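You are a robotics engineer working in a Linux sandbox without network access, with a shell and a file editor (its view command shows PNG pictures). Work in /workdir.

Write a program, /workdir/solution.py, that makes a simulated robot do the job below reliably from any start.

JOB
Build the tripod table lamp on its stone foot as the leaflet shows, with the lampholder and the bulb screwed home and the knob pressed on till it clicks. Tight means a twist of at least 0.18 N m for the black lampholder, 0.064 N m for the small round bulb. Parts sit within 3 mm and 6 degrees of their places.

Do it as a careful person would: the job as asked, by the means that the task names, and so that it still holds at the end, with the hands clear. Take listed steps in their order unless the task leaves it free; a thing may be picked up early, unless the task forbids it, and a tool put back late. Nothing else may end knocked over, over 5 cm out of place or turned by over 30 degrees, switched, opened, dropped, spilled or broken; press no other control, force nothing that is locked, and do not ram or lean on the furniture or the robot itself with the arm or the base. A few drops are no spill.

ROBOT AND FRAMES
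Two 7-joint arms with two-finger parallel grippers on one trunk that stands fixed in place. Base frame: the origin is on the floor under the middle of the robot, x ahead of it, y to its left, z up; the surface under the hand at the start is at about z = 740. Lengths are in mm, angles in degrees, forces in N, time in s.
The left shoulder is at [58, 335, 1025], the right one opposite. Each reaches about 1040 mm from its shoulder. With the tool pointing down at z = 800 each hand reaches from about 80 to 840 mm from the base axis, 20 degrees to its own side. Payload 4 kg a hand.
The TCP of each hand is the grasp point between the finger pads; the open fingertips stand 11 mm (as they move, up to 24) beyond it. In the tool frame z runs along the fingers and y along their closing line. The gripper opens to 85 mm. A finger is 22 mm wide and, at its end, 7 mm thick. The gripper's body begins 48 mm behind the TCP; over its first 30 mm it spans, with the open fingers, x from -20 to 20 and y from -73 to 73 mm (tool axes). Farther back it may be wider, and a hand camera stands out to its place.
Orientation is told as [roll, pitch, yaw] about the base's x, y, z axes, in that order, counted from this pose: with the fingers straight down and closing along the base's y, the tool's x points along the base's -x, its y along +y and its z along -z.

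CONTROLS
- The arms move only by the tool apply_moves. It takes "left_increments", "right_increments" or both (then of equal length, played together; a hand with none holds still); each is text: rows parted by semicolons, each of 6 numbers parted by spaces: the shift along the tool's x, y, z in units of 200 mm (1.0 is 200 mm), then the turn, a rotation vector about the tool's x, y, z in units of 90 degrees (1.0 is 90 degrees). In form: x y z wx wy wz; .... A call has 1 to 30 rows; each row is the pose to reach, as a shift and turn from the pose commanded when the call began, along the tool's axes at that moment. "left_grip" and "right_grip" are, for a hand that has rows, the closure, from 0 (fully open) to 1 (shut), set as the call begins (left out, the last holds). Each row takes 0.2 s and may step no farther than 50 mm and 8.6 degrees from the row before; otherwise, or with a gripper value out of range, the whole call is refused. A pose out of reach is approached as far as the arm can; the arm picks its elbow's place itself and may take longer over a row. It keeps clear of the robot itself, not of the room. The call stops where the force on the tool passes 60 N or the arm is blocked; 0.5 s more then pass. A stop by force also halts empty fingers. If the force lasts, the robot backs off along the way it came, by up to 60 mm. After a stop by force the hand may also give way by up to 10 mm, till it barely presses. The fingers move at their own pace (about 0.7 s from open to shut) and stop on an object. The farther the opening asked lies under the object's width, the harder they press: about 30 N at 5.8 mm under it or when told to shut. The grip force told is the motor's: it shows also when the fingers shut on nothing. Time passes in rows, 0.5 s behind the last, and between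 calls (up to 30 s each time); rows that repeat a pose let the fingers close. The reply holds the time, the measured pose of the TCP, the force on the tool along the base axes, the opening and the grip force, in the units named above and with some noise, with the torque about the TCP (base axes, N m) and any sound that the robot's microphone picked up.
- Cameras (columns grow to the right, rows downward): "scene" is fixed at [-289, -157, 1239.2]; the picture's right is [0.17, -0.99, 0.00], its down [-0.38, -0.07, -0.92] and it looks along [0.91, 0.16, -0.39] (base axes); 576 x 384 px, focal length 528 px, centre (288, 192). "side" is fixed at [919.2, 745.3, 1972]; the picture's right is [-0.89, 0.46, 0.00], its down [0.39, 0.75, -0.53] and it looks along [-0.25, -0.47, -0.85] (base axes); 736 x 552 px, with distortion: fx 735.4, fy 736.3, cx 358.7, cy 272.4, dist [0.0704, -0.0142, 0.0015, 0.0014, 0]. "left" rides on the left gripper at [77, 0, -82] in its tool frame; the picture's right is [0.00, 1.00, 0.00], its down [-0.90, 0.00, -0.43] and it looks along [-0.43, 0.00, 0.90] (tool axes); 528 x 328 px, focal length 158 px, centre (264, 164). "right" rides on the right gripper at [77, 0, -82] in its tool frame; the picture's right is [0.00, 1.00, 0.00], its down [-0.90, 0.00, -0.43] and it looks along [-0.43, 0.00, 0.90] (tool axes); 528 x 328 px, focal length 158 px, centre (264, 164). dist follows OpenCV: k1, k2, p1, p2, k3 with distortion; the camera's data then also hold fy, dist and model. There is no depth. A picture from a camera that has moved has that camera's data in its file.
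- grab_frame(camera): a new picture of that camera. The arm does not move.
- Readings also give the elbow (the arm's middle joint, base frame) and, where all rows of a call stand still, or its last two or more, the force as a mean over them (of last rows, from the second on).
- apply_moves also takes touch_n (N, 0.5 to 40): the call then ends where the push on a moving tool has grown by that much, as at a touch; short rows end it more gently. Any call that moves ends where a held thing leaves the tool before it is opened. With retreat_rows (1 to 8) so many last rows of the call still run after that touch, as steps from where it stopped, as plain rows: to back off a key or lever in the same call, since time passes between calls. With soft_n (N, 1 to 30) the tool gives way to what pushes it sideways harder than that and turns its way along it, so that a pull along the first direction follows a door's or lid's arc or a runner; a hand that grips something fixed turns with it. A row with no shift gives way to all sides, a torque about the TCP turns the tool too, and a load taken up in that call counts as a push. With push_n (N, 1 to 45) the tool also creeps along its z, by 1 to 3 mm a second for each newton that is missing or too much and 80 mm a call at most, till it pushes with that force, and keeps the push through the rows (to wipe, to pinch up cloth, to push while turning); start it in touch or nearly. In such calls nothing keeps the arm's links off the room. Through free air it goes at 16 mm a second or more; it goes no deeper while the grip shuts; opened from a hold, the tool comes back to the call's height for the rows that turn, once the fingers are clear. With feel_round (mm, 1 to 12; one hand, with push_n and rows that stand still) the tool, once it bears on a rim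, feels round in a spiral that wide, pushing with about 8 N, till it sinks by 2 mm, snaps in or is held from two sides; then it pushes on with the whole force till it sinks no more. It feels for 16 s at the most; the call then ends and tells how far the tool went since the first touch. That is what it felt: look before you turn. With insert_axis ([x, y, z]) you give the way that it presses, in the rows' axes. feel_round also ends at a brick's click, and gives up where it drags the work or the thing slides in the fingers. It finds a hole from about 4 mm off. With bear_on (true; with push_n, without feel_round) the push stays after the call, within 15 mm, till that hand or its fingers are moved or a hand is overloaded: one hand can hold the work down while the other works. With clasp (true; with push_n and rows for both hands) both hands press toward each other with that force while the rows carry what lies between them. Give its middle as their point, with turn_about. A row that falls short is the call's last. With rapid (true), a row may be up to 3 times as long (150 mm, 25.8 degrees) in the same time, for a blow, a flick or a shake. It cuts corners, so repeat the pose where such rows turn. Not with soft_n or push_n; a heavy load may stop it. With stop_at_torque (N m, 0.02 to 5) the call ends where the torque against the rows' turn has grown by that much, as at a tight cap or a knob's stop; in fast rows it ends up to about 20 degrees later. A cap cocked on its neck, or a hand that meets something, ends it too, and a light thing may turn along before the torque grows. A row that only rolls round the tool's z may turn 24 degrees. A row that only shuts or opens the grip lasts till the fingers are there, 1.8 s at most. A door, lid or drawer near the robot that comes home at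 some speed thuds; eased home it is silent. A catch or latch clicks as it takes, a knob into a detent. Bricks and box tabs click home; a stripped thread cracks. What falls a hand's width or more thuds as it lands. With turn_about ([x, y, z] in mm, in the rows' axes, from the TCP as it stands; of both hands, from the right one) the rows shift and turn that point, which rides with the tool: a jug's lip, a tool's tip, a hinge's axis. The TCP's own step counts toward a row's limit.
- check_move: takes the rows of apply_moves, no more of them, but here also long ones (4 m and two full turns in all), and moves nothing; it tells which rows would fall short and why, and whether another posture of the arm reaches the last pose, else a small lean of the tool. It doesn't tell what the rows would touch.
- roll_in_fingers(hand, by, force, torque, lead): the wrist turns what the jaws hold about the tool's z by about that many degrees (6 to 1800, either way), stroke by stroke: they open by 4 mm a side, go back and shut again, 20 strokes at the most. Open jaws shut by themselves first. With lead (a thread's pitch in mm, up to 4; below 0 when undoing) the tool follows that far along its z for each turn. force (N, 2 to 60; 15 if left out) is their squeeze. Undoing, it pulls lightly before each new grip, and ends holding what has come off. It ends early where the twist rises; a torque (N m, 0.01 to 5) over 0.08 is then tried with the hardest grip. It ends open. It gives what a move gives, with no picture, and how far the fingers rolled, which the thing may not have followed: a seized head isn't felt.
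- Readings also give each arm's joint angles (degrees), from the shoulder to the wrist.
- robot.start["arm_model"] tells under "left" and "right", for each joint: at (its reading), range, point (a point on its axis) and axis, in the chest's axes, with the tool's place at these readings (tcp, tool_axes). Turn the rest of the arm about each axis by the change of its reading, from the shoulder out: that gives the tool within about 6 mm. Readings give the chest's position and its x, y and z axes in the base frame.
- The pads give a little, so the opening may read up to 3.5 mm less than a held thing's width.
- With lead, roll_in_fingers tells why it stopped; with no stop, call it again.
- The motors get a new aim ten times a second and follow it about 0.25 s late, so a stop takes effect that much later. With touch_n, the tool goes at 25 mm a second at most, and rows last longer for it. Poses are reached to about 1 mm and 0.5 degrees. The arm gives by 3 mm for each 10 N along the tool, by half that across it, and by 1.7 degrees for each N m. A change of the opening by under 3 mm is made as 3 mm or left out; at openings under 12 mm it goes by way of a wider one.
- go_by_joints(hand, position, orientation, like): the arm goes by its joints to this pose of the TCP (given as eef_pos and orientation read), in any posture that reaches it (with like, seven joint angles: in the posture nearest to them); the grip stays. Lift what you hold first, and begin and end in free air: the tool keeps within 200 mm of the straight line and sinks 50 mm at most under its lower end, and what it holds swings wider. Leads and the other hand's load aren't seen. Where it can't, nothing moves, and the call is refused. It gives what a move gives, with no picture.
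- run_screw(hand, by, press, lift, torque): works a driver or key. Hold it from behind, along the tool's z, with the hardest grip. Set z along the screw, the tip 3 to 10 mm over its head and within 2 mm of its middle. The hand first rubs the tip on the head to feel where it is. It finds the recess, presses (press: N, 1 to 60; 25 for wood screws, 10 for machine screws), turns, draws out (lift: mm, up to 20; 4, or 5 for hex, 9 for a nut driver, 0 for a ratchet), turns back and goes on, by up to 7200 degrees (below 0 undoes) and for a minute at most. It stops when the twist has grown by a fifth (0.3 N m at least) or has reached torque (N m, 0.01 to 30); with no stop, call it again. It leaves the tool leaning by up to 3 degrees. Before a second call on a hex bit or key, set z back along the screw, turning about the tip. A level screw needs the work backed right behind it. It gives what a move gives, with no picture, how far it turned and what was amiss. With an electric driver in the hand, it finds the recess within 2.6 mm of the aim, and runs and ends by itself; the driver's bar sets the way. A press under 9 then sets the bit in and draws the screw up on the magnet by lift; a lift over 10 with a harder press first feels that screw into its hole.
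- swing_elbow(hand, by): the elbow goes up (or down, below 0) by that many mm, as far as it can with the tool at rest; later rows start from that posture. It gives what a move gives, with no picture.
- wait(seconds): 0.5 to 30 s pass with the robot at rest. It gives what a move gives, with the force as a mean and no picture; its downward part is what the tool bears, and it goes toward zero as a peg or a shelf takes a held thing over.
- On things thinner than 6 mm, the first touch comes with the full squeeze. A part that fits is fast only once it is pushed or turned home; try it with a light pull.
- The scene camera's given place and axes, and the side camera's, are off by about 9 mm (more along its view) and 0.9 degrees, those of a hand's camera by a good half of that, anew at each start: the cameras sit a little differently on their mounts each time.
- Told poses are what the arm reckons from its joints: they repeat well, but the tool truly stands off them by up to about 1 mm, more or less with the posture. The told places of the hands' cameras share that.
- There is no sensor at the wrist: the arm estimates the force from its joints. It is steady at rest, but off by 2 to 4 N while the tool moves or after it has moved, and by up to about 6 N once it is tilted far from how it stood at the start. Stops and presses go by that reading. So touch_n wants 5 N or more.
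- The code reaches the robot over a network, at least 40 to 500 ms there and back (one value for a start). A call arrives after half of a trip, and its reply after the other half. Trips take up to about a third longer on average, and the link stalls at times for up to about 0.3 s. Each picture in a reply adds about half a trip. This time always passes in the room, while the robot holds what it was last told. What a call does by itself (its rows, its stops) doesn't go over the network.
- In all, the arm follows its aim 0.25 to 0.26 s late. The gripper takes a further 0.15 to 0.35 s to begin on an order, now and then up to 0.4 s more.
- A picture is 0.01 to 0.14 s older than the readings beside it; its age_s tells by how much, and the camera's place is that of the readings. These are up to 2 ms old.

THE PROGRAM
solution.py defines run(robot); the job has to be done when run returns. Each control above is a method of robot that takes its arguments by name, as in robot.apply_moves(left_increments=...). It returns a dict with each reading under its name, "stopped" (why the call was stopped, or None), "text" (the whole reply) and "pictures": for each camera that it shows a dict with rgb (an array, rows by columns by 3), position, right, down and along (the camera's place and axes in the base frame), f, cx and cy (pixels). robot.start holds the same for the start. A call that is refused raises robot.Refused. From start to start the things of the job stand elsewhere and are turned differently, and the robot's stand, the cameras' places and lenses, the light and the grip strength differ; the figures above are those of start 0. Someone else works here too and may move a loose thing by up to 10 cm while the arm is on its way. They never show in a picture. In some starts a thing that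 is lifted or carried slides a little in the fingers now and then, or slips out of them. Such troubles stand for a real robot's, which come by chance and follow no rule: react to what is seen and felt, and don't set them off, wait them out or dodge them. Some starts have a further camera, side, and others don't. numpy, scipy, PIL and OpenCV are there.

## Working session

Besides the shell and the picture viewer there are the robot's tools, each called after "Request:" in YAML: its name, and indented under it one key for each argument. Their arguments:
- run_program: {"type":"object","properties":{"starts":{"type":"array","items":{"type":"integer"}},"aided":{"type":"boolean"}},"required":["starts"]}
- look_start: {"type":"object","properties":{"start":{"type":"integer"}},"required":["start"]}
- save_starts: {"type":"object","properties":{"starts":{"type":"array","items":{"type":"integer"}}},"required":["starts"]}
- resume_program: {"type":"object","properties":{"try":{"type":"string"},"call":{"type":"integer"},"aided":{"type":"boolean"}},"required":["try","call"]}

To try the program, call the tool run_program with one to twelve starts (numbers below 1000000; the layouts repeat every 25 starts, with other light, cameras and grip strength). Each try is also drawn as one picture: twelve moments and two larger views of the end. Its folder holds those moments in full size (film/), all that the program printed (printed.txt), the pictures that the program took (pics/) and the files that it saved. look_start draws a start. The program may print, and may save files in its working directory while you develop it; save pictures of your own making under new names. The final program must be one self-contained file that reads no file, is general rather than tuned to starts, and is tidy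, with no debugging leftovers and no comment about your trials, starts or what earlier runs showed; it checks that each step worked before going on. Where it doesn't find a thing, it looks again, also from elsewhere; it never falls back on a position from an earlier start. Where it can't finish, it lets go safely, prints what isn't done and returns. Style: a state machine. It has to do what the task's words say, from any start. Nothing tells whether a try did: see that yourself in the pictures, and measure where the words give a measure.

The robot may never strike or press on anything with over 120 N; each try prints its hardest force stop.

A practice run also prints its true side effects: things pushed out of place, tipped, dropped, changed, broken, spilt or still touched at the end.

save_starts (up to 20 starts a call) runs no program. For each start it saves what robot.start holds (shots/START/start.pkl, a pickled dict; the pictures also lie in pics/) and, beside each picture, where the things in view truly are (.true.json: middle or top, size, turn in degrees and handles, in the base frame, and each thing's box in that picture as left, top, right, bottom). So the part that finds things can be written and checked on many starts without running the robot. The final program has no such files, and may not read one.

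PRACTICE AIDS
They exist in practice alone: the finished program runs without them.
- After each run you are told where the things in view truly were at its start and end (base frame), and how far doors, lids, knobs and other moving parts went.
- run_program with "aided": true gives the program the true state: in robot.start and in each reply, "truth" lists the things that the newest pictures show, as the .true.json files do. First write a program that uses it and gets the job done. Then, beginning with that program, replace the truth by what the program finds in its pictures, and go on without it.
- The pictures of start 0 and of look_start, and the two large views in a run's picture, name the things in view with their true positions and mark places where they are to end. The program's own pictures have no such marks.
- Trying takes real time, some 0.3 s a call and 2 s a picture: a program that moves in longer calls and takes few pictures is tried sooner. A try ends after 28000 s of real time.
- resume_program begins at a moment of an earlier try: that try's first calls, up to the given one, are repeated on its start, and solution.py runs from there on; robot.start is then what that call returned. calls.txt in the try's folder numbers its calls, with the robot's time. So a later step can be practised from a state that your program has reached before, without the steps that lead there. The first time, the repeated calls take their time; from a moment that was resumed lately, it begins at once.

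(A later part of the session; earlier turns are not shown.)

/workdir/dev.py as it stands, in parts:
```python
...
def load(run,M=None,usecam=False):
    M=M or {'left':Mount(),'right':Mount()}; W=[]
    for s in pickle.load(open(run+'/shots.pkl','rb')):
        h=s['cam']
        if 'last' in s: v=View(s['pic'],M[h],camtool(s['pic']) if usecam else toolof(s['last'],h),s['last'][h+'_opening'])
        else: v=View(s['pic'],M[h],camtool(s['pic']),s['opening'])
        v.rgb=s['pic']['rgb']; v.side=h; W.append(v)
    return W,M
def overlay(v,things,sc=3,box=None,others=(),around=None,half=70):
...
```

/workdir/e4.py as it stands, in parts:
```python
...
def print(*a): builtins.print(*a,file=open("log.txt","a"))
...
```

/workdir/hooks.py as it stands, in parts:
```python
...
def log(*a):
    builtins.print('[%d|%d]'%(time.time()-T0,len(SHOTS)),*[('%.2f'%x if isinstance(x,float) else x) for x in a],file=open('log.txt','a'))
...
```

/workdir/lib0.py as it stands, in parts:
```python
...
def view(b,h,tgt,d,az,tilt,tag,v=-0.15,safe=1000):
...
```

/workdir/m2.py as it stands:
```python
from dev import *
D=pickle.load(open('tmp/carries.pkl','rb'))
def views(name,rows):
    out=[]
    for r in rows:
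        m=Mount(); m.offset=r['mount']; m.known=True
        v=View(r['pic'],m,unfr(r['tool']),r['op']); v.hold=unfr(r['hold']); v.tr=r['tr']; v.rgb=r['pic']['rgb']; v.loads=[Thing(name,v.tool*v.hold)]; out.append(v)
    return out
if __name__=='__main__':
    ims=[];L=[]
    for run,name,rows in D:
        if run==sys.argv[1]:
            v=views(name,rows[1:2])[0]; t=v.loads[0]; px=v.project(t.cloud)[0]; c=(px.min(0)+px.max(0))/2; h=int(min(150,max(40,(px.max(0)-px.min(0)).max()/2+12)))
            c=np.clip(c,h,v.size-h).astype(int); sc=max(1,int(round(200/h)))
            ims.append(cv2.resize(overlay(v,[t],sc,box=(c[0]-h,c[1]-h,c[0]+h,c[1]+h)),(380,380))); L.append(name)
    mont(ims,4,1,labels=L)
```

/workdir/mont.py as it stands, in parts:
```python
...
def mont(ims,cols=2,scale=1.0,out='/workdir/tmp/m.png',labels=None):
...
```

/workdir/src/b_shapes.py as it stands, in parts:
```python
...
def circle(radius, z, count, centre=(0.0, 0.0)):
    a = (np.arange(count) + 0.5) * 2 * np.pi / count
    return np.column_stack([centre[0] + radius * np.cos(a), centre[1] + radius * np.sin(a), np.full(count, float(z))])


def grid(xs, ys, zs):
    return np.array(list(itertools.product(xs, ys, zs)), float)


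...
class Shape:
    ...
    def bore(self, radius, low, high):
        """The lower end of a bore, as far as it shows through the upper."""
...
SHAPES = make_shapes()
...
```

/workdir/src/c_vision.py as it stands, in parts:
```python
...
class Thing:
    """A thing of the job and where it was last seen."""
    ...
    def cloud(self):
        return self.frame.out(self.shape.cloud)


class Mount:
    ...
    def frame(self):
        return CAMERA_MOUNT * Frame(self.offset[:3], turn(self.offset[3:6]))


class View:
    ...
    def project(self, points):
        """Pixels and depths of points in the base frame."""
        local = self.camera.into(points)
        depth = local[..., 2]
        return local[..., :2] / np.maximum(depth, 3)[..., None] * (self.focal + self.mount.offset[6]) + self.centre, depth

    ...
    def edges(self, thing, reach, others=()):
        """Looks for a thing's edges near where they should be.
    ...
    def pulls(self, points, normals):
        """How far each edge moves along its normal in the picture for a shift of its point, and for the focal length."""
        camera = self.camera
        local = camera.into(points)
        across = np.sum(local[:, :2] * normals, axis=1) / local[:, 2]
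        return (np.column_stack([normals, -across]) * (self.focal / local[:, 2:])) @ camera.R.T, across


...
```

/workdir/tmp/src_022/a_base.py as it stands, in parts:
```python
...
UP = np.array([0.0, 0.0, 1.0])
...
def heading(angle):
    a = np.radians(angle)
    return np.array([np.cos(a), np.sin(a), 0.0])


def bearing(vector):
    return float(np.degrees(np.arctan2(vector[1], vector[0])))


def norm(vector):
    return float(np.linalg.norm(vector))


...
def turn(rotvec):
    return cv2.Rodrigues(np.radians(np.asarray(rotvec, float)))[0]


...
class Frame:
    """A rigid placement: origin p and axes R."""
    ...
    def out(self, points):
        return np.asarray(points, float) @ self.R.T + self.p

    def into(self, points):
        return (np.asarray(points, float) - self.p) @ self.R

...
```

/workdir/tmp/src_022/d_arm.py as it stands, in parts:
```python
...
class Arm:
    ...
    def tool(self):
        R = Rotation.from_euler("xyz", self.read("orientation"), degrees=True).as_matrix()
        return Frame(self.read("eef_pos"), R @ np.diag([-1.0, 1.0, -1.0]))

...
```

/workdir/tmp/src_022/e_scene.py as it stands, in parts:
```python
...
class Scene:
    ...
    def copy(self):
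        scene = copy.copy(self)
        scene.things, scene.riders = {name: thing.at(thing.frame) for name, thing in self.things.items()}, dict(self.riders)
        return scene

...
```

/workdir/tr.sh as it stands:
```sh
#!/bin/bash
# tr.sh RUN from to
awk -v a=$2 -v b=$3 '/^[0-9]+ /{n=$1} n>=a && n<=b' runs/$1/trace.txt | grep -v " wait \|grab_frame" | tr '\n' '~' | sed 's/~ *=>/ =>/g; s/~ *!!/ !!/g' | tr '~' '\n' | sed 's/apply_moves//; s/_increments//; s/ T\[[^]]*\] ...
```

View /workdir/tmp/m.png

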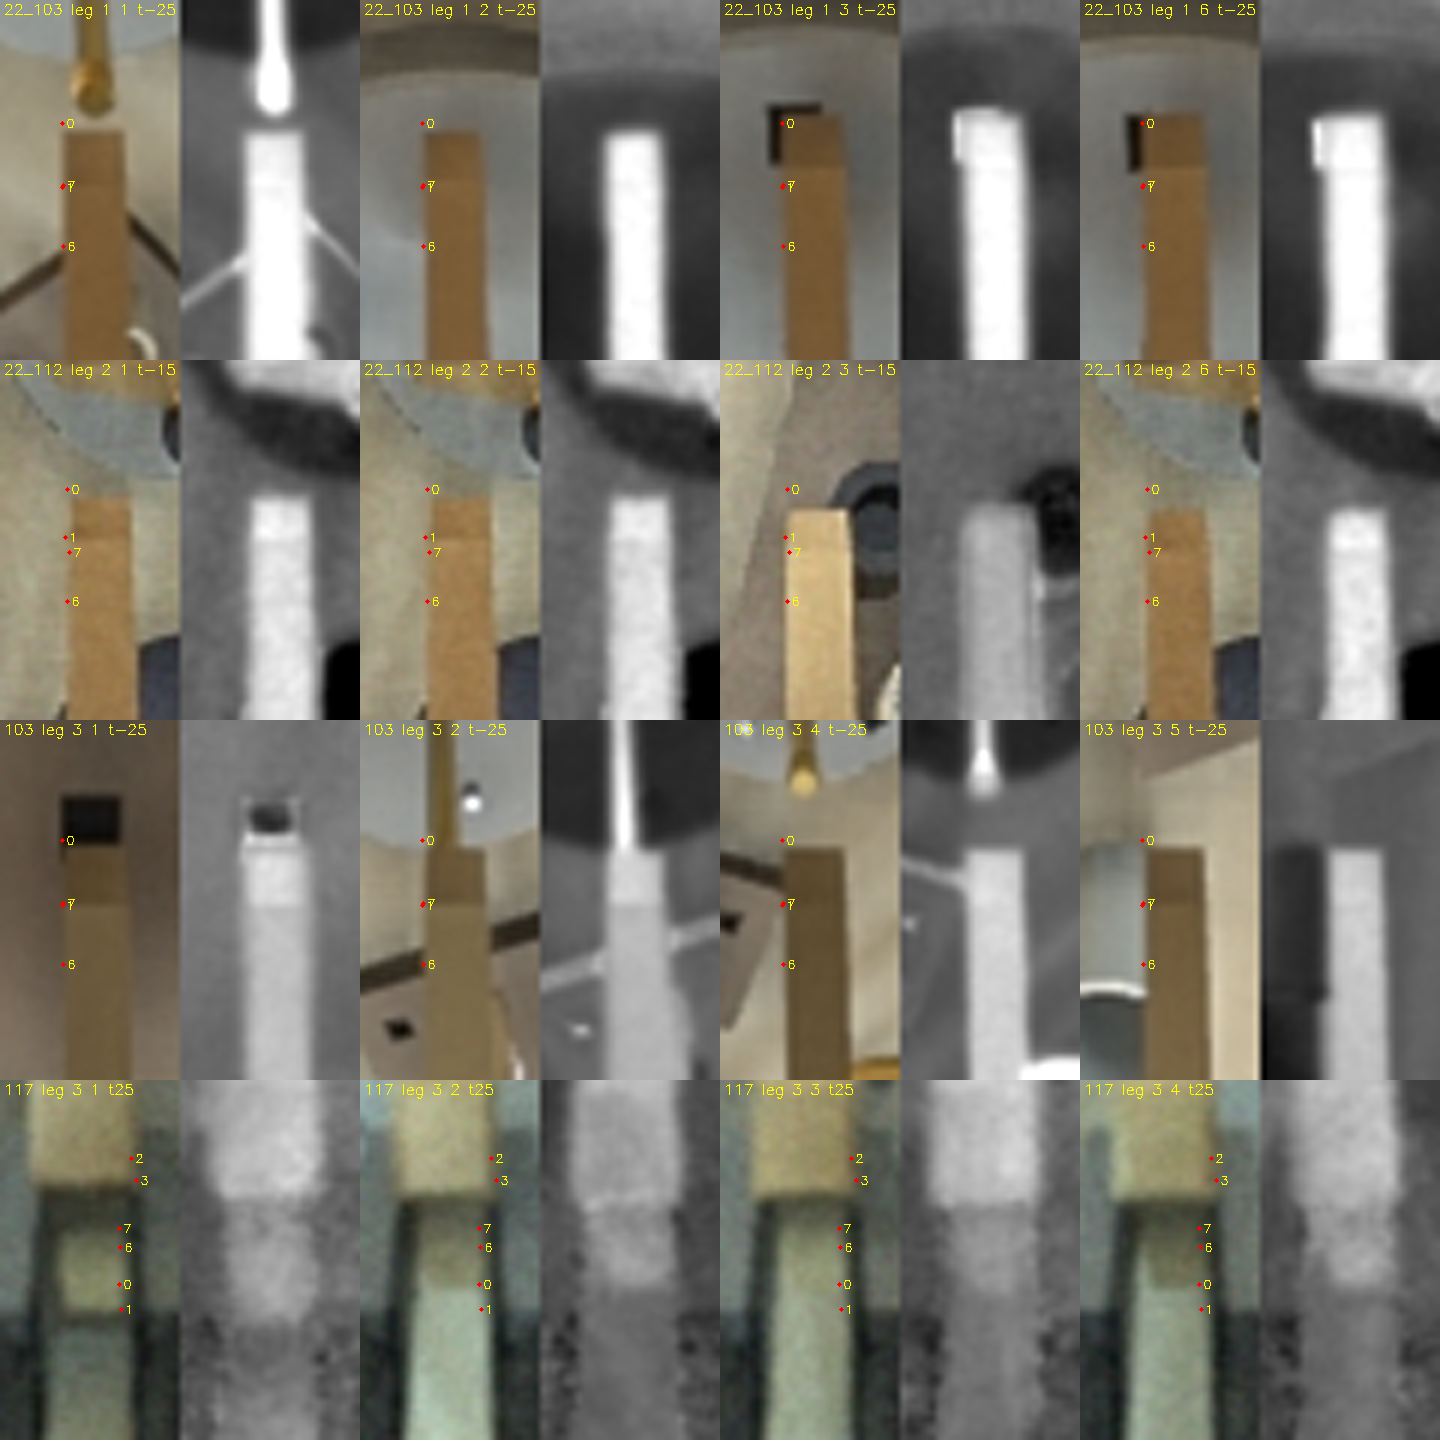

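View /workdir/start0/pics/000_scene.png

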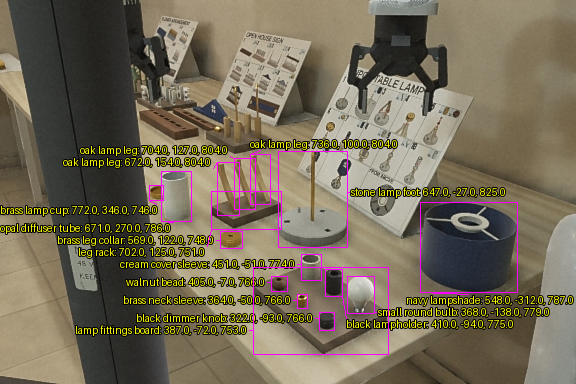

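```bash
cd /workdir && cat > m4.py <<'EOF'
from m2 import *
for n,r,lo,hi in (('cover',13.7,0,32),('bead',4.5,0,16),('sleeve',4.5,0,16),('shade',73.5,0,95)):
    SHAPES[n].bore(r,lo,hi)
P_=dict(C=8.,GAIN=40.,S=.4,LEGW=4,mode=1,CAP=14,GATE=.06)
SP=np.array([2.5,4,4.])
def imprint(view,load):
    leg=load.name.startswith('leg')
    sh=copy.copy(load.shape); sh.solids=sh.solids if leg else []
    t=Thing(load.name,load.frame,sh)
    points,normals,shift,strength,w=view.edges(t,2.0)
    pull=view.pulls(points,normals)[0]
    sure=np.clip((strength-4)/6,0,1)
    points=points+pull*(sure*shift/(pull**2).sum(1))[:,None]
    w=0.4+0.6*sure
    low=np.zeros(len(w),bool)
    if leg:
        across=np.abs(normals[:,1])>.7; low=across&(load.frame.into(points)[:,2]<50)
        w=np.where(low,P_['LEGW'],np.where(across,1.5,1)*w)
    return view.tool.into(points),normals,w,low
def scores(view,marks,slides):
    P,n,w,low=marks; a=np.radians(slides[:,2:]); c,s=np.cos(a),np.sin(a)
    Q=np.stack([P[:,0]*c+P[:,2]*s+slides[:,:1],P[:,1]+0*c,P[:,2]*c-P[:,0]*s+slides[:,1:2]],-1)
    px=view.project(view.tool.out(Q))[0].astype(np.float32); n=n.astype(np.float32)
    I=np.array([cv2.remap(view.image,*np.moveaxis(px+k*n,-1,0),cv2.INTER_CUBIC,borderMode=cv2.BORDER_REPLICATE) for k in (-1.5,-.5,.5,1.5)])
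    g=np.linalg.norm(np.diff(I,axis=0),axis=-1)
    if P_['mode']==0: e=np.log(1+g[1]/P_['C'])*25/40
    elif P_['mode']==1: e=g[1]/(g[1]+P_['C'])*np.exp(-.5*((g[2]-g[0])/(g[1]+3)/2/P_['S'])**2)*np.clip(2*g[1]/(g[0]+g[2]+1e-3),0,1)**2
    elif P_['mode']==2: e=g[1]/(g[1]+P_['C'])*(g[1]/(g.max(0)+1e-3))**2*np.exp(-.5*((g[2]-g[0])/(g[1]+3)/2/P_['S'])**2)
    if low.any():
        y=np.log((I[[0,3]][:,:,low,:2].mean(-1)+4)/(I[[0,3]][:,:,low,2]+4)); e[:,low]*=np.clip((y[0]-y[1])/P_['GATE'],0,1)
    return P_['GAIN']*(e@w)/w.sum()-0.5*((slides/SP)**2).sum(1)
def track(view,marks):
    G=grid(np.arange(-6,6.1,.5),np.arange(-8,12.1,1),np.arange(-10,10.1,1)); s=scores(view,marks,G)
    best=G[s.argmax()]
    for k in (1,.4):
        G=best+grid(*[np.linspace(-1,1,9)]*3)*np.array([.8,1.2,1.2])*k; s=scores(view,marks,G); best=G[s.argmax()]
    return best,s.max()-scores(view,marks,np.zeros((1,3)))[0]
def slid(hold,d): return Frame((d[0],0,d[1]),turn((0,d[2],0)))*hold
def describe(v,d):
    h=slid(v.hold,d); sh=v.loads[0].shape; mid=(sh.cloud.min(0)+sh.cloud.max(0))/2; az=heading(bearing(v.tool.R[:,1])+90)
    m=(v.tool*h).out(mid)-(v.tool*v.hold).out(mid); b=(v.tool*h).p-(v.tool*v.hold).p
    return m@az,m[2],d[2],b@az
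if __name__=='__main__':
  exec(sys.argv[3] if len(sys.argv)>3 else '')
  for run,name,rows in D:
    if not re.match(sys.argv[1],run) or not re.match(sys.argv[2],name) or len(rows)<3: continue
    V=views(name,rows[:11]); t=time.time(); M=imprint(V[1],V[1].loads[0]); l1='';l2=''
    t0=np.mean([v.tr for v in V[:2]],0) if V[0].tr else None
    for v in V[2:]:
        d,m=track(v,M); x=describe(v,d); l1+=('%3.0f %2.0f b%4.1f %2d|'%(*x[1:],m))
        if v.tr: l2+='%3.0f %2.0f (%2.0f)    |'%tuple((np.array(v.tr)-t0)[[1,2,0]])
    print('%6s %-6s'%(run,name),l1); 
    if l2 and np.abs(np.array([v.tr for v in V if v.tr])-t0).max()>1.7: print(' '*13,l2)
EOF
time python3 m4.py '1' 'leg|sleeve|cup|bulb|tube|bead'
```

```text
   103 bulb    -1  4 b 3.0  3| -0  0 b 0.3  0| -1 -1 b-1.5  2|  0 -0 b-0.3  0| -2  1 b-0.5  5|  0 -0 b-0.2  0| -1 -4 b-2.9  3| -0  1 b 0.5  0| -0  0 b-0.0  0|
   103 tube    -0  0 b 0.2  0|  0  0 b 0.1  0|  0 -0 b-0.2  0|  0  0 b 0.2  0| -1  1 b-0.3  8| -0  1 b-0.5 11| -1  0 b-1.0  8| -0  0 b-0.5 10| -0  1 b-0.5 12|
   103 leg 1   -0  1 b-0.5  1| -0 -0 b-0.7  5| -1 -1 b-1.3  3| -4 -3 b-4.3 19| -4 -2 b-3.9 17| -4 -3 b-4.3 15| -3 -3 b-4.2  9| -4 -2 b-4.3 18| -8 -3 b-6.7 12|
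                0  0 (-0)    | -0  0 ( 0)    |  0  0 ( 0)    | -4 -3 (-1)    | -3 -3 (-1)    | -3 -3 (-1)    | -4 -3 (-1)    | -4 -3 (-1)    | -7 -2 (-3)    |
   103 leg 3   -0  1 b-0.4  1| -1 -0 b-0.8  4| -1  1 b-0.4  4| -0  1 b-0.3  3| -0 -0 b-0.9  6| -1 -2 b-1.7  5| -0  0 b-0.7  1| -0 -0 b-0.9  4| -0 -0 b-0.1  0|
   103 bead     0 -1 b-0.2  0|  1 -1 b-0.1  1| -1 -7 b-0.8  5|  2  2 b-0.6 12|  1 -1 b-0.8 12|  1 -0 b-0.8 15|  0 -1 b-0.8 12|  1  2 b-0.6 12|  1  0 b-0.6 12|
   103 sleeve   1 -1 b 0.0  1|  0 -0 b-0.0  0|  1  0 b 0.3  1|  0 -0 b 0.0  0|  1 -1 b-0.8 14|  1  0 b-0.4 10|  1 -1 b-0.6  5|  1 -0 b-0.7 13| -0 -1 b-0.7 13|
   103 cup     -5 -2 b-1.9  4|  0 -1 b 0.1  0|  1  2 b 0.2  0|  1  2 b 0.4  0|  1  1 b 0.4  0|  1  1 b 0.6  0| -5 -2 b-1.7  5|  1  1 b 0.8  0|  0 -0 b 0.1  0|
   108 bead     2  3 b-0.2 19|  1  2 b-0.5 16|  3  4 b-1.0 20|  3  4 b-1.2 17|  4  5 b-1.0 22|  3  4 b-1.1 19|  4  3 b-1.3 16|  4  4 b-1.1 18|  3  4 b-1.2 19|
                1  4 (-2)    |  1  3 (-1)    |  3  5 (-3)    |  3  5 (-1)    |  3  5 (-3)    |  3  5 (-3)    |  3  6 (-3)    |  3  5 (-2)    |  3  5 (-2)    |
   108 cup     -0 -0 b 0.1  0|  1  2 b 0.4  1|  0  0 b 0.1  0|  0  1 b 0.2  0|  0  1 b-0.4 12|  1  3 b-0.1  9|  0  2 b-0.3  8|  0  2 b-0.4  9| -2 -1 b-1.1 15|
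               -0  0 ( 1)    |  0  0 ( 1)    |  0  0 ( 0)    |  0  0 (-0)    |  0  0 (-1)    | -1  1 (-0)    | -0  0 ( 0)    | -0  1 (-1)    | -3  2 (-1)    |
   108 tube    -1 -0 b-0.0  0| -0  0 b 0.1  0| -1  0 b 0.2  0| -1 -0 b-0.1  0| -0  0 b 0.1  0| -1 -0 b-0.1  0| -0  0 b 0.1  0| -0  0 b 0.0  0| -0 -0 b-0.1  0|
   108 leg 1   -2 -0 b-1.0  1| -1 -0 b-0.5  0| -1  0 b-0.3  0| -2 -0 b-0.5  0|  0 -0 b-0.0  0| -4  0 b-0.6  2|  1  0 b 0.1  0| -1 -0 b-0.3  0| -1 -0 b-0.5  0|
   108 leg 3   -1  0 b-0.4  0|  0  0 b 0.4  0| -0  0 b 0.1  0| -0  0 b 0.1  1| -1  0 b 0.1  0| -0  0 b 0.2  0| -1  0 b-0.0  0|  0  0 b 0.4  0| -0 -0 b-0.3  0|
   112 cup      0 -0 b 0.1  0|  0  0 b 0.2  0| -1  1 b 0.1  8| -2 -1 b-0.2  6| -2 -1 b-0.1 10| -1  1 b 0.1  7| -2 -1 b-0.1  6| -2 -1 b-0.1  9| -2 -1 b-0.2 11|
               -0  0 (-0)    | -0  0 (-0)    | -3  2 (-0)    | -3  2 (-0)    | -3  2 (-1)    | -3  2 (-0)    | -3  2 ( 0)    | -3  2 (-1)    | -3  2 (-0)    |
   112 leg 1   -2  2 b 3.5 18| -3  7 b12.0 17| -4  7 b11.4 17| -1  2 b 3.5 20| -4  7 b11.4 17| -4  8 b13.5 15| -2  2 b 3.1 18| -3  7 b11.8 17| -3  7 b11.8 15|
               -2 -2 ( 0)    | -2 -3 ( 0)    | -2 -3 ( 0)    | -2 -2 ( 1)    | -2 -3 ( 1)    | -3 -2 ( 0)    | -2 -3 ( 1)    | -2 -3 ( 1)    | -2 -3 ( 1)    |
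   112 leg 3   -0  0 b 0.3  1|  0  0 b 0.1  0| -1  0 b-0.0  0|  0 -5 b-10.3  3| -0  0 b 0.2  0|  0  0 b 0.2  0|  1  0 b 0.5  1|  0  0 b 0.3  0|  1 -1 b-2.0  7|
   112 bead     2  1 b 0.4  3|  1  1 b 0.3  1|  2  1 b 0.3  2|  2  1 b 0.3  1|  1  1 b 0.1  2|  1  1 b 0.2  2|  2  2 b-0.2 18|  2  2 b-0.2 18|  1  1 b-0.4 14|
   112 sleeve  -0  0 b-0.1  1| -1 -1 b-0.5  0|  1 -0 b 0.1  1| -0  1 b 0.0  1|  3 -1 b 0.8  1| -2  1 b-0.7  4|  1  0 b 0.2  3| -0 -0 b-0.3  0|  0 -0 b-0.1  1|
   117 leg 1   -0  3 b 3.9 13|  1  3 b 5.1  9|  0  3 b 4.4 12|  2  3 b 4.6 10|  2  3 b 4.7  9| -1  2 b 3.8 13|  0  3 b 4.4 10| -0  2 b 3.8 11| -1  2 b 3.6 10|
               -3 -2 ( 1)    | -2 -2 ( 1)    | -2 -3 ( 1)    | -3 -2 ( 1)    | -3 -2 ( 1)    | -2 -3 ( 1)    | -3 -2 ( 1)    | -3 -3 ( 1)    | -2 -3 ( 0)    |
   117 leg 3    0  3 b 4.6 11|  1  2 b 3.6 10|  2  3 b 5.0 12|  1  2 b 4.3  9| -1  2 b 3.7 13| -4  3 b 2.9  9|  1  3 b 4.9 13|  2  3 b 5.5  7|  0  2 b 4.2 11|
               -3 -3 ( 1)    | -3 -3 ( 1)    | -3 -2 ( 1)    | -3 -3 ( 0)    | -3 -3 ( 1)    | -3 -3 ( 1)    | -3 -2 (-0)    | -3 -2 ( 1)    | -3 -2 ( 1)    |
   117 bead     0 -0 b-0.0  0|  1 -0 b 0.0  0| -0  1 b-0.1  0| -0 -1 b-0.2  0| -0  0 b-0.2  0| -1 -0 b-0.3  0|  1  5 b 0.8  1|  1 -0 b-0.0  0|  0 -0 b-0.0  0|
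   117 sleeve  -0 -1 b-0.3  1| -0  0 b-0.3  2| -1 -1 b-0.6  1| -3 -1 b-1.1  1|  1 -1 b 0.1  0| -1  0 b-0.4  2|  0 -0 b-0.3  1|  1  1 b-0.1  2| -0  0 b-0.3  3|
   117 cup      1  1 b 0.4  2|  0  1 b 0.3  1| -1 -1 b-0.5  2| -1  1 b-0.4  2| -0 -1 b-0.6  3| -1  1 b-0.4  2| -0  1 b-0.4  3| -2 -1 b-1.1 11| -2 -6 b-2.0 16|
               -0  0 (-1)    | -0  0 ( 0)    | -1  4 (-2)    | -2  4 (-0)    | -1  4 (-1)    | -2  4 (-1)    | -2  4 (-1)    | -3  7 (-2)    | -3  7 (-1)    |
   117 tube     0  0 b 0.0  0|  0 -0 b 0.1  0| -5  3 b 1.7 11| -4  3 b 1.9 12| -5  3 b 1.4  7| -4  3 b 1.7  9| -5  3 b 1.5  7| -5  3 b 1.6 10| -1  4 b 5.7  4|
                0  0 (-0)    | -0  0 (-1)    | -4  3 (-1)    | -4  3 (-1)    | -5  3 (-1)    | -4  4 (-1)    | -5  3 (-1)    | -4  3 (-1)    |-10  6 (-2)    |
real	0m28.613s
user	0m39.837s
sys	0m1.681s
```

```bash
cd /workdir && cat > m6.py <<'EOF'
from m4 import *
res={}
for run,name,rows in D:
    if not run.startswith('1'): continue
    V=views(name,rows[:2]); M=imprint(V[0],V[0].loads[0]); d,m=track(V[1],M); x=describe(V[1],d)
    res.setdefault(name.split()[0],[]).append('%3.0f %2.0f b%4.1f %2d|'%(*x[1:],m))
for k,v in res.items(): print(k.ljust(7),''.join(v))
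ims=[];L=[]
for run,name,rows in D:
    if name=='bulb':
        for v in views(name,rows[1:3]):
            t=v.loads[0]; c=v.project(t.frame.out(UP*35))[0].astype(int); h=48; sc=4
            im=overlay(v,[t],sc)
            for r,z in ((7,0),(7,5),(7,14),(7,22)):
                for u in ((v.project(t.frame.out(circle(r,z,16)))[0]+.5)*sc).astype(int): cv2.circle(im,tuple(u),1,(255,0,0) if z<1 else (0,0,255),-1)
            ims.append(im[(c[1]-h)*sc:(c[1]+h)*sc,(c[0]-h)*sc:(c[0]+h)*sc]); L.append(run)
mont(ims,4,1,labels=L)
EOF
python3 m6.py
```

```text
bulb      0 -1 b-1.1  0|
tube     -0 -0 b-0.4  0|  0 -0 b-0.1  0|  0  0 b-0.0  0|  0 -0 b-0.2  0|
shade    -0  0 b 0.1  0| -0  0 b 0.1  0| -0  0 b 0.3  0|  0  0 b 0.2  0|
leg      -0 -2 b-1.7 13| -0 -1 b-1.1  7|  0 -0 b-0.1  0|  0 -0 b-0.2  0| -2 -1 b-4.1  8|  1 -1 b-2.0  8|  1  0 b 0.3  0| -1  0 b-0.2  0|
knob     -0 -1 b-0.3  0|  0 -0 b 0.0  0| -1  0 b-0.4  1| -1 -0 b-0.1  1|
collar   -1  2 b 0.4  0| -0  1 b 0.3  1| -0 -0 b-0.2  0|  0 -0 b-0.2  0|
bead      1 -1 b-0.2  1| -0 -1 b-0.2  0|  0  1 b 0.0  0| -1  2 b 0.3  3|
sleeve    1 -1 b-0.2  2|  0 -1 b 0.1  2|  1 -0 b 0.3  0|
cup       0  1 b 0.1  0| -0 -0 b-0.0  0|  0  0 b 0.1  0|  0 -1 b-0.0  0|
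holder   -0  1 b-0.2  0| -0 -1 b-0.5  1|  0  0 b 0.0  0|  0 -0 b-0.1  0|
cover     1 -0 b 0.2  0|  0 -0 b 0.0  0|  0 -0 b-0.1  0|  1 -0 b 0.3  1|
```

View /workdir/tmp/m.png

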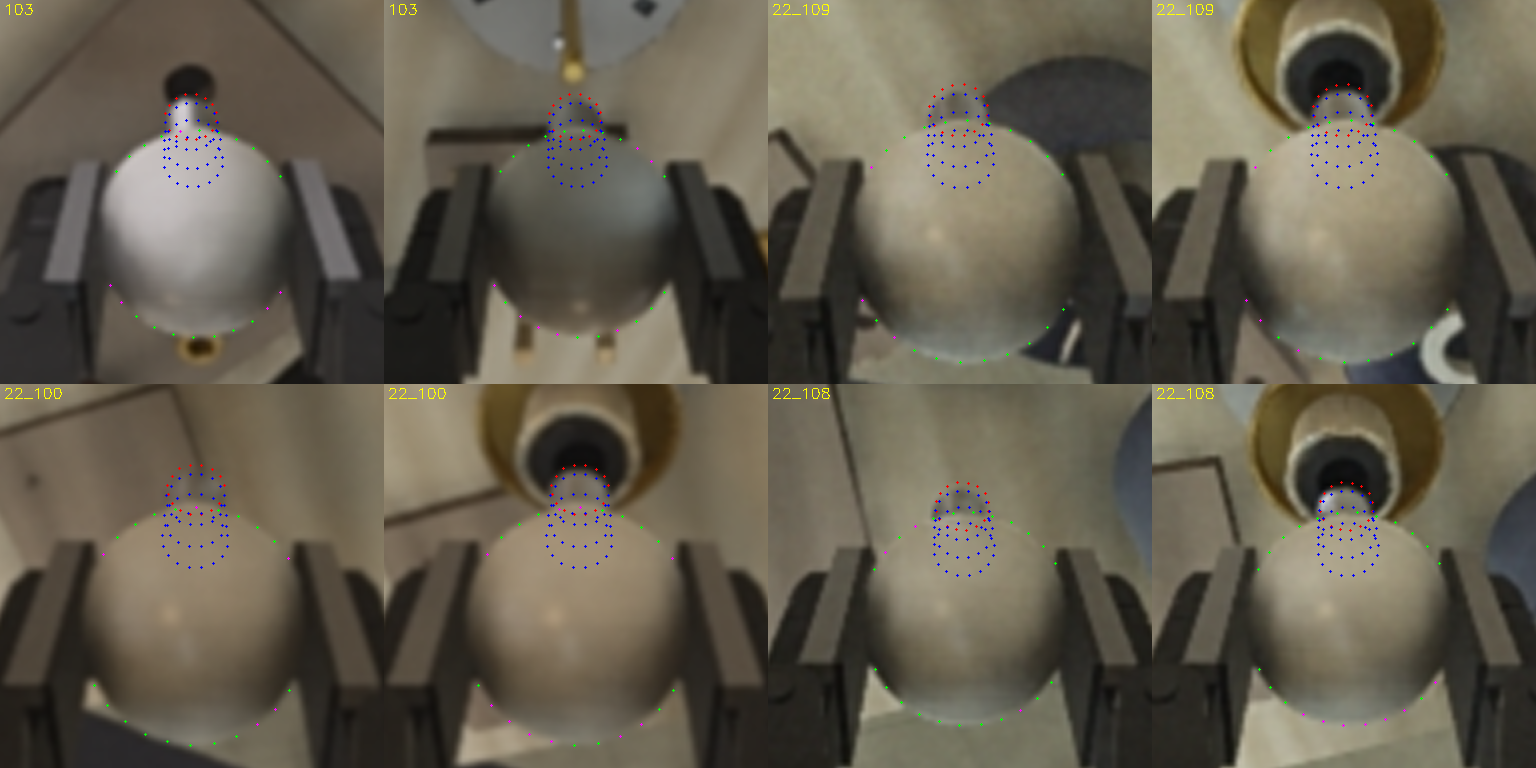

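```bash
cd /workdir && grep -n "TROUBLE\|=====" runs/022_start112/log.txt | head; grep -n "try leg 2" runs/022_start112/log.txt | head -14 | cut -c1-140; grep -h '!!' runs/022*/trace.txt | sed 's/[-0-9.]\+/N/g' | cut -c1-200 | sort | uniq -c | sort -rn | head -20; ls runs/022_start112 | grep ck_ | head -12
```

```text
28:[252|17] ===== knob right 15.00 0.00 -9.97
44:[308|23] ===== leg 1 left 25.00 180.00 -12.68
53:[349|30] ===== leg 1 left 25.00 180.00 -9.67
66:[391|36] ===== leg 2 left -15.00 0.00 -16.24
76:[414|40] TROUBLE the cover is not where it was
96:[544|46] TROUBLE the left hand was stopped: fell short
97:[552|47] TROUBLE the left hand was stopped: fell short
104:[580|50] TROUBLE the left hand was stopped: fell short
105:[588|51] TROUBLE the left hand was stopped: fell short
112:[617|54] TROUBLE the left hand was stopped: fell short
84:[467|46] try leg 2 [0. 0.] level 24.9 off [ 0.12 -0.51] F [1.  0.8 4.2]
85:[473|46] try leg 2 [0.82 0.47] level 24.7 off [ 0.78 -0.66] F [0.5 1.5 1.9]
86:[480|46] try leg 2 [-0.82 -0.48] level 28.7 off [-1.05 -0.61] F [1.  1.4 3.3]
87:[487|46] try leg 2 [0.   0.95] level 27.6 off [-0.86 -0.02] F [0.1 2.  2.7]
88:[494|46] try leg 2 [-0.   -0.95] level 27.7 off [-1.01 -0.35] F [0.9 4.  2.1]
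89:[500|46] try leg 2 [-0.82  0.47] level 27.5 off [-1.42 -0.7 ] F [0.2 0.9 2.2]
90:[506|46] try leg 2 [ 0.82 -0.48] level 27.0 off [ 0.22 -0.79] F [0.2 2.  1.7]
91:[514|46] try leg 2 [1.65 0.95] level 11.7 off [-0.1  -1.07] F [0.1 1.  2.5]
92:[520|46] try leg 2 [-1.65 -0.95] level 26.5 off [-0.26  0.65] F [0.3 1.9 2.4]
93:[528|46] try leg 2 [0.  1.9] level 12.0 off [0.3  0.15] F [-1.1 -0.2  2.9]
94:[535|46] try leg 2 [-0.  -1.9] level 26.7 off [-0.01 -1.37] F [0.8 2.9 1.2]
95:[541|46] try leg 2 [-1.65  0.95] level 26.7 off [-0.34  0.91] F [-0.3  1.4  2.2]
    352       !! stopped in row N (left hand): the force on the tool changed by as much as was asked; the commanded pose now lies on the row's line, as far along as the tool got
     25       !! stopped in row N (right hand): the force on the tool changed by as much as was asked; the commanded pose now lies on the row's line, as far along as the tool got
      9       !! fingers rolled: N | strokes: N
      6       !! fingers rolled: N | strokes: N | stopped: the twist at the wrist rose to the torque asked for
      4       !! left hand out of reach, approached as far as the arm can: row N (row N: joint N at its end (N is at the shoulder); short by N mm and N degrees)
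      3       !! heard: snap | stopped in row N (right hand): the force on the tool changed by as much as was asked; the commanded pose now lies on the row's line, as far along as the tool got
      2       !! heard: snap | stopped in row N (left hand): the force on the tool changed by as much as was asked; the commanded pose now lies on the row's line, as far along as the tool got
      1       !! heard: snap
      1       !! fingers rolled: N | strokes: N | stopped: it turns too hard, or the strokes slip, at about N N m
ck_062_site_knob.pkl
ck_092_choose_knob.pkl
ck_116_insert_knob.pkl
ck_133_fasten_knob.pkl
ck_143_choose_leg1.pkl
ck_176_choose_leg1.pkl
ck_200_insert_leg1.pkl
ck_208_fasten_leg1.pkl
ck_214_choose_leg2.pkl
ck_233_recover_leg2.pkl
ck_261_insert_leg2.pkl
ck_329_recover_leg2.pkl
```

```bash
cd /workdir && ./tr.sh 022_start112 258 276 230; echo; ./tr.sh 022_start112 296 330 230
```

```text
258 {'left': '2 rows -> [54.04 -6.38 -14.45 0.01 -0. 0.05]'} => t641.5 p[623.8, 13.9, 1042.3] o[0.3, -15.0, -121.9] F[0.1, 1.8, 0.9] op9.9 J[23 56 4 18 -19 107 -84]
259 {'touch_n': 15, 'left': '11 rows -> [46.69 42.06 149.02 0. 0. 0.]'} => t649.1 p[662.7, -4.1, 886.7] o[0.4, -15.0, -122.0] F[0.1, 0.6, 2.4] op9.9 J[23 65 4 28 -18 90 -79]
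262 {'left': '2 rows -> [-12.5 0.11 15.76 -0.01 0. -0.05]'} => t652.8 p[655.1, -16.8, 874.9] o[0.3, -15.0, -121.9] F[1.1, 1.6, 2.0] op9.9 J[24 65 4 31 -18 87 -80]
263 {'touch_n': 7, 'left': '1 rows -> [-1.03 0. -3.86 0. 0. 0.]'} => t654.0 p[654.8, -16.8, 878.3] o[0.3, -15.0, -121.9] F[-0.2, 2.2, 0.9] op9.9 J[24 65 4 30 -18 87 -80]
264 {'left': '2 rows -> [1.03 0. 3.86 0. 0. 0.]'} => t655.4 p[655.2, -16.8, 874.3] o[0.3, -15.1, -122.0] F[-0.4, 1.5, 2.4] op9.9 J[24 65 4 31 -18 87 -80]
265 {'left': '3 rows -> [3.31 -0.91 6.34 0. 0. 0.]'} => t657.0 p[654.8, -15.2, 867.7] o[0.3, -15.1, -121.5] F[-0.2, 0.7, 2.3] op9.9 J[24 65 4 32 -18 86 -79]
266 {'left': '2 rows -> [1.26 0.44 3.16 0. 0. 0.]'} => t658.4 p[655.0, -15.4, 864.4] o[0.3, -15.0, -121.5] F[0.0, 0.4, 2.5] op9.9 J[24 65 4 32 -18 85 -79]
267 {'touch_n': 7.0, 'left': '11 rows -> [2.9 0.17 9.7 0. 0. 0.]'} => t660.7 p[655.8, -15.4, 864.2] o[0.3, -15.0, -121.5] F[1.0, 0.8, 4.2] op9.9 J[24 65 4 32 -18 85 -79] !! stopped in row 7 (left hand): TOUCH
268 {'left': '3 rows -> [-2.35 0. -8.78 0. 0. 0.]'} => t662.3 p[655.9, -14.8, 873.5] o[0.4, -15.0, -121.5] F[-1.1, 2.8, 2.4] op9.9 J[24 65 4 31 -18 86 -80]
269 {'left': '1 rows -> [-0.46 0.98 2.25 0. 0. 0.]'} => t663.5 p[656.1, -16.4, 871.6] o[0.3, -15.0, -121.5] F[-0.7, 2.2, 2.2] op9.9 J[24 65 4 31 -18 86 -80]
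270 {'left': '2 rows -> [2.47 -0.84 3.81 0. 0. 0.]'} => t665.7 p[656.5, -14.6, 867.9] o[0.3, -15.0, -121.5] F[0.0, 0.1, 2.1] op9.9 J[24 65 4 32 -18 86 -79]
271 {'left': '2 rows -> [0.61 -0.24 3.58 0. 0. 0.]'} => t667.1 p[656.3, -14.7, 864.1] o[0.2, -15.0, -121.5] F[-0.2, 1.1, 2.6] op9.9 J[24 65 4 32 -18 85 -79]
272 {'touch_n': 7.0, 'left': '10 rows -> [2.39 0.04 9.52 0. 0. 0.]'} => t669.7 p[656.4, -15.0, 864.0] o[0.2, -15.0, -121.5] F[0.5, 1.5, 1.9] op9.9 J[24 65 4 32 -18 86 -79] !! stopped in row 8 (left hand): TOUCH
273 {'left': '3 rows -> [-2.4 0. -8.97 0. 0. 0.]'} => t672.0 p[656.3, -14.9, 872.3] o[0.3, -15.0, -121.5] F[0.1, 1.5, 2.3] op9.9 J[24 65 4 31 -18 86 -80]
274 {'left': '2 rows -> [-2.14 0.17 2.63 0. 0. 0.]'} => t673.4 p[655.0, -16.5, 870.0] o[0.3, -15.0, -121.4] F[1.5, 2.9, 1.9] op9.9 J[24 65 4 32 -18 86 -80]
275 {'left': '1 rows -> [1.08 -0.82 2.52 0. 0. 0.]'} => t674.6 p[655.0, -16.4, 868.2] o[0.3, -15.1, -121.5] F[1.2, 1.7, 3.3] op9.9 J[24 65 4 32 -18 86 -80]
276 {'left': '2 rows -> [1.47 -0.81 3.62 0. 0. 0.]'} => t676.0 p[654.7, -16.2, 868.1] o[0.5, -15.0, -121.6] F[0.7, 1.5, 8.4] op9.9 J[24 64 4 32 -18 85 -79]

296 {'left': '2 rows -> [1.77 -0.13 2.65 0. 0. 0.]'} => t708.5 p[655.7, -15.8, 866.7] o[0.3, -15.1, -121.8] F[-1.9, 0.2, 5.4] op9.9 J[24 65 3 31 -18 86 -79]
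297 {'touch_n': 7.0, 'left': '13 rows -> [3.65 0.2 11.84 0. 0. 0.]'} => t711.1 p[656.0, -15.4, 866.3] o[0.3, -15.0, -121.8] F[0.2, 2.0, 1.7] op9.9 J[24 65 3 32 -18 86 -79] !! stopped in row 8 (left hand): TOUCH
298 {'left': '2 rows -> [-1.8 0. -6.75 0. 0. 0.]'} => t712.5 p[656.5, -14.1, 873.0] o[0.3, -15.0, -121.8] F[-1.5, 1.7, 0.3] op9.9 J[24 65 4 31 -18 87 -79]
299 {'left': '2 rows -> [0.24 3.02 2.04 0. 0. 0.]'} => t713.9 p[658.9, -17.1, 870.4] o[0.3, -15.0, -121.8] F[0.3, 2.5, 0.5] op9.9 J[24 66 4 29 -18 88 -80]
300 {'left': '2 rows -> [2.14 -3.25 2.65 0. 0. 0.]'} => t715.3 p[657.1, -13.3, 868.1] o[0.3, -15.0, -121.8] F[0.5, 1.0, 2.3] op9.9 J[24 65 3 31 -18 86 -79]
301 {'left': '2 rows -> [0.09 0.27 3.93 0. 0. 0.]'} => t716.7 p[657.1, -14.1, 865.5] o[0.2, -14.9, -121.7] F[-0.9, 1.6, 2.4] op9.9 J[24 65 4 31 -18 86 -79]
302 {'touch_n': 7.0, 'left': '12 rows -> [2.5 0.05 10.98 0. 0. 0.]'} => t720.1 p[656.2, -14.7, 852.6] o[0.3, -15.0, -121.8] F[-0.1, 1.8, 2.2] op9.9 J[24 66 3 33 -18 84 -79]
303 {'touch_n': 7.0, 'left': '1 rows -> [0.77 0. 2.9 0. 0. 0.]'} => t721.3 p[656.1, -15.0, 851.5] o[0.3, -15.0, -121.8] F[-0.7, 0.6, 4.1] op9.9 J[24 66 3 33 -18 84 -79]
304 {'touch_n': 7.0, 'left': '6 rows -> [2.32 0. 8.69 0. 0. 0.]'} => t723.5 p[656.2, -15.9, 851.0] o[0.2, -15.0, -121.8] F[0.1, 1.0, 2.5] op9.9 J[24 66 3 33 -18 84 -79] !! stopped in row 6 (left hand): TOUCH
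305 {'left': '6 rows -> [-5.76 0. -21.53 0. 0. 0.]'} => t725.7 p[656.5, -14.8, 873.1] o[0.3, -15.0, -121.8] F[-1.2, 1.2, 1.8] op9.9 J[24 65 3 30 -18 87 -80]
306 {'left': '2 rows -> [-2.74 1.11 2.81 0. 0. 0.]'} => t727.1 p[656.6, -16.8, 872.1] o[0.3, -14.9, -121.7] F[-0.1, 3.1, 1.8] op9.9 J[24 65 4 30 -18 87 -80]
307 {'left': '2 rows -> [0.11 -2.91 5. 0. 0. 0.]'} => t728.5 p[654.8, -15.6, 867.5] o[0.5, -14.8, -121.6] F[3.9, 3.2, 2.7] op9.9 J[24 64 4 33 -18 85 -79]
308 {'left': '2 rows -> [-0.55 -1.03 3.55 0. 0. 0.]'} => t729.9 p[654.0, -15.4, 865.7] o[0.6, -14.8, -121.6] F[3.0, 4.7, 5.3] op9.9 J[24 64 4 34 -18 84 -79]
309 {'touch_n': 7.0, 'left': '12 rows -> [1.81 -0.4 11.41 0. 0. 0.]'} => t732.3 p[653.9, -15.3, 865.7] o[0.6, -14.7, -121.6] F[0.3, 1.9, 2.4] op9.9 J[24 64 4 34 -18 84 -79] !! stopped in row 7 (left hand): TOUCH
310 {'left': '2 rows -> [-1.93 0. -7.21 0. 0. 0.]'} => t733.7 p[653.9, -15.5, 874.3] o[0.6, -14.7, -121.6] F[-0.1, 1.4, 2.5] op9.9 J[24 64 4 33 -18 85 -80]
311 {'left': '3 rows -> [6.03 3.75 0.81 0. 0. 0.]'} => t735.3 p[660.4, -12.4, 870.7] o[0.6, -14.8, -121.6] F[0.2, 1.2, 1.0] op9.9 J[24 65 4 30 -18 86 -79]
312 {'left': '3 rows -> [-2.78 -4.38 4.36 0. 0. 0.]'} => t736.9 p[653.9, -13.5, 867.7] o[0.6, -14.7, -121.6] F[1.9, 2.1, 1.8] op9.9 J[24 64 3 34 -18 84 -79]
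313 {'left': '2 rows -> [1.25 0.6 3.32 0. 0. 0.]'} => t738.3 p[655.4, -13.1, 863.4] o[0.7, -14.8, -121.7] F[0.6, 1.0, 0.6] op9.9 J[24 64 3 34 -18 84 -79]
314 {'touch_n': 7.0, 'left': '10 rows -> [1.79 -0.67 9.04 0. 0. 0.]'} => t741.3 p[654.6, -13.6, 854.9] o[0.9, -14.6, -121.7] F[3.0, 2.7, 1.5] op9.9 J[24 64 3 36 -18 82 -78]
315 {'touch_n': 7.0, 'left': '1 rows -> [0.77 0. 2.9 0. 0. 0.]'} => t742.5 p[654.5, -14.0, 851.6] o[0.7, -14.7, -121.7] F[-1.0, -0.1, 2.8] op9.9 J[24 64 3 35 -18 82 -78]
316 {'touch_n': 7.0, 'left': '6 rows -> [2.32 0. 8.69 0. 0. 0.]'} => t744.6 p[654.5, -14.6, 851.2] o[0.8, -14.9, -121.7] F[-1.1, -0.2, 2.9] op9.9 J[24 64 3 36 -18 82 -78] !! stopped in row 6 (left hand): TOUCH
317 {'left': '6 rows -> [-5.69 0. -21.29 0. 0. 0.]'} => t746.8 p[653.9, -13.4, 873.6] o[0.6, -14.7, -121.6] F[0.2, 1.1, 0.7] op9.9 J[24 64 4 33 -18 85 -79]
318 {'left': '3 rows -> [1.3 6.43 1.69 0. 0. 0.]'} => t748.4 p[660.2, -15.9, 870.9] o[0.6, -14.7, -121.6] F[-0.9, 1.6, 0.6] op9.9 J[24 66 4 30 -18 87 -80]
319 {'left': '3 rows -> [-3.03 -4.05 4.67 0. 0. 0.]'} => t750.1 p[655.6, -16.5, 867.9] o[0.7, -14.6, -121.5] F[2.1, 3.4, 1.3] op9.9 J[24 64 4 33 -18 84 -80]
320 {'left': '2 rows -> [-0.38 -0.56 4. 0. 0. 0.]'} => t751.4 p[655.4, -16.3, 865.8] o[0.8, -14.6, -121.5] F[3.9, 5.7, 2.3] op9.9 J[24 64 4 34 -18 84 -79]
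321 {'touch_n': 7.0, 'left': '12 rows -> [1.6 -0.44 11.66 0. 0. 0.]'} => t754.0 p[655.2, -16.2, 865.8] o[0.9, -14.5, -121.5] F[0.8, 2.9, 1.2] op9.9 J[24 64 4 34 -18 84 -79] !! stopped in row 8 (left hand): TOUCH
322 {'left': '2 rows -> [-1.88 0. -7.04 0. 0. 0.]'} => t755.4 p[655.6, -16.5, 873.7] o[1.0, -14.5, -121.5] F[1.0, 1.8, 1.4] op9.9 J[24 64 4 33 -18 85 -80]
323 {'left': '3 rows -> [7.21 1.61 0.86 0. 0. 0.]'} => t757.0 p[660.0, -11.0, 869.6] o[0.9, -14.6, -121.5] F[-0.2, 1.4, 1.7] op9.9 J[24 65 4 32 -18 85 -79]
324 {'left': '3 rows -> [-5.94 -4.65 4.15 0. 0. 0.]'} => t758.6 p[652.8, -14.8, 867.5] o[0.9, -14.5, -121.5] F[0.8, 0.7, 2.3] op9.9 J[24 63 4 35 -18 83 -79]
325 {'left': '2 rows -> [0.89 -0.49 3.29 0. 0. 0.]'} => t760.0 p[652.6, -14.9, 865.8] o[1.1, -14.5, -121.5] F[1.5, 2.0, 4.6] op9.9 J[24 63 4 36 -18 82 -79]
326 {'touch_n': 7.0, 'left': '12 rows -> [3.22 -0.69 11.27 0. 0. 0.]'} => t762.6 p[652.6, -14.8, 865.8] o[1.3, -14.6, -121.6] F[-0.3, 1.4, 2.2] op9.9 J[24 63 3 36 -18 82 -79] !! stopped in row 8 (left hand): TOUCH
327 {'left': '2 rows -> [-1.89 0. -7.06 0. 0. 0.]'} => t764.0 p[652.8, -15.0, 873.3] o[1.3, -14.5, -121.6] F[0.5, 0.6, 1.4] op9.9 J[24 63 3 36 -18 83 -79]
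328 {'left': '4 rows -> [7.18 8.9 0.12 0. 0. 0.]'} => t765.7 p[664.2, -12.7, 871.3] o[1.2, -14.6, -121.5] F[0.4, 1.3, 1.2] op9.9 J[24 65 4 30 -18 86 -79]
329 {'left': '4 rows -> [-6.13 -5.79 5.97 0. 0. 0.]'} => t767.5 p[656.1, -16.5, 867.0] o[1.3, -14.5, -121.6] F[1.7, 0.9, 2.7] op9.9 J[24 64 3 34 -18 83 -79]
```

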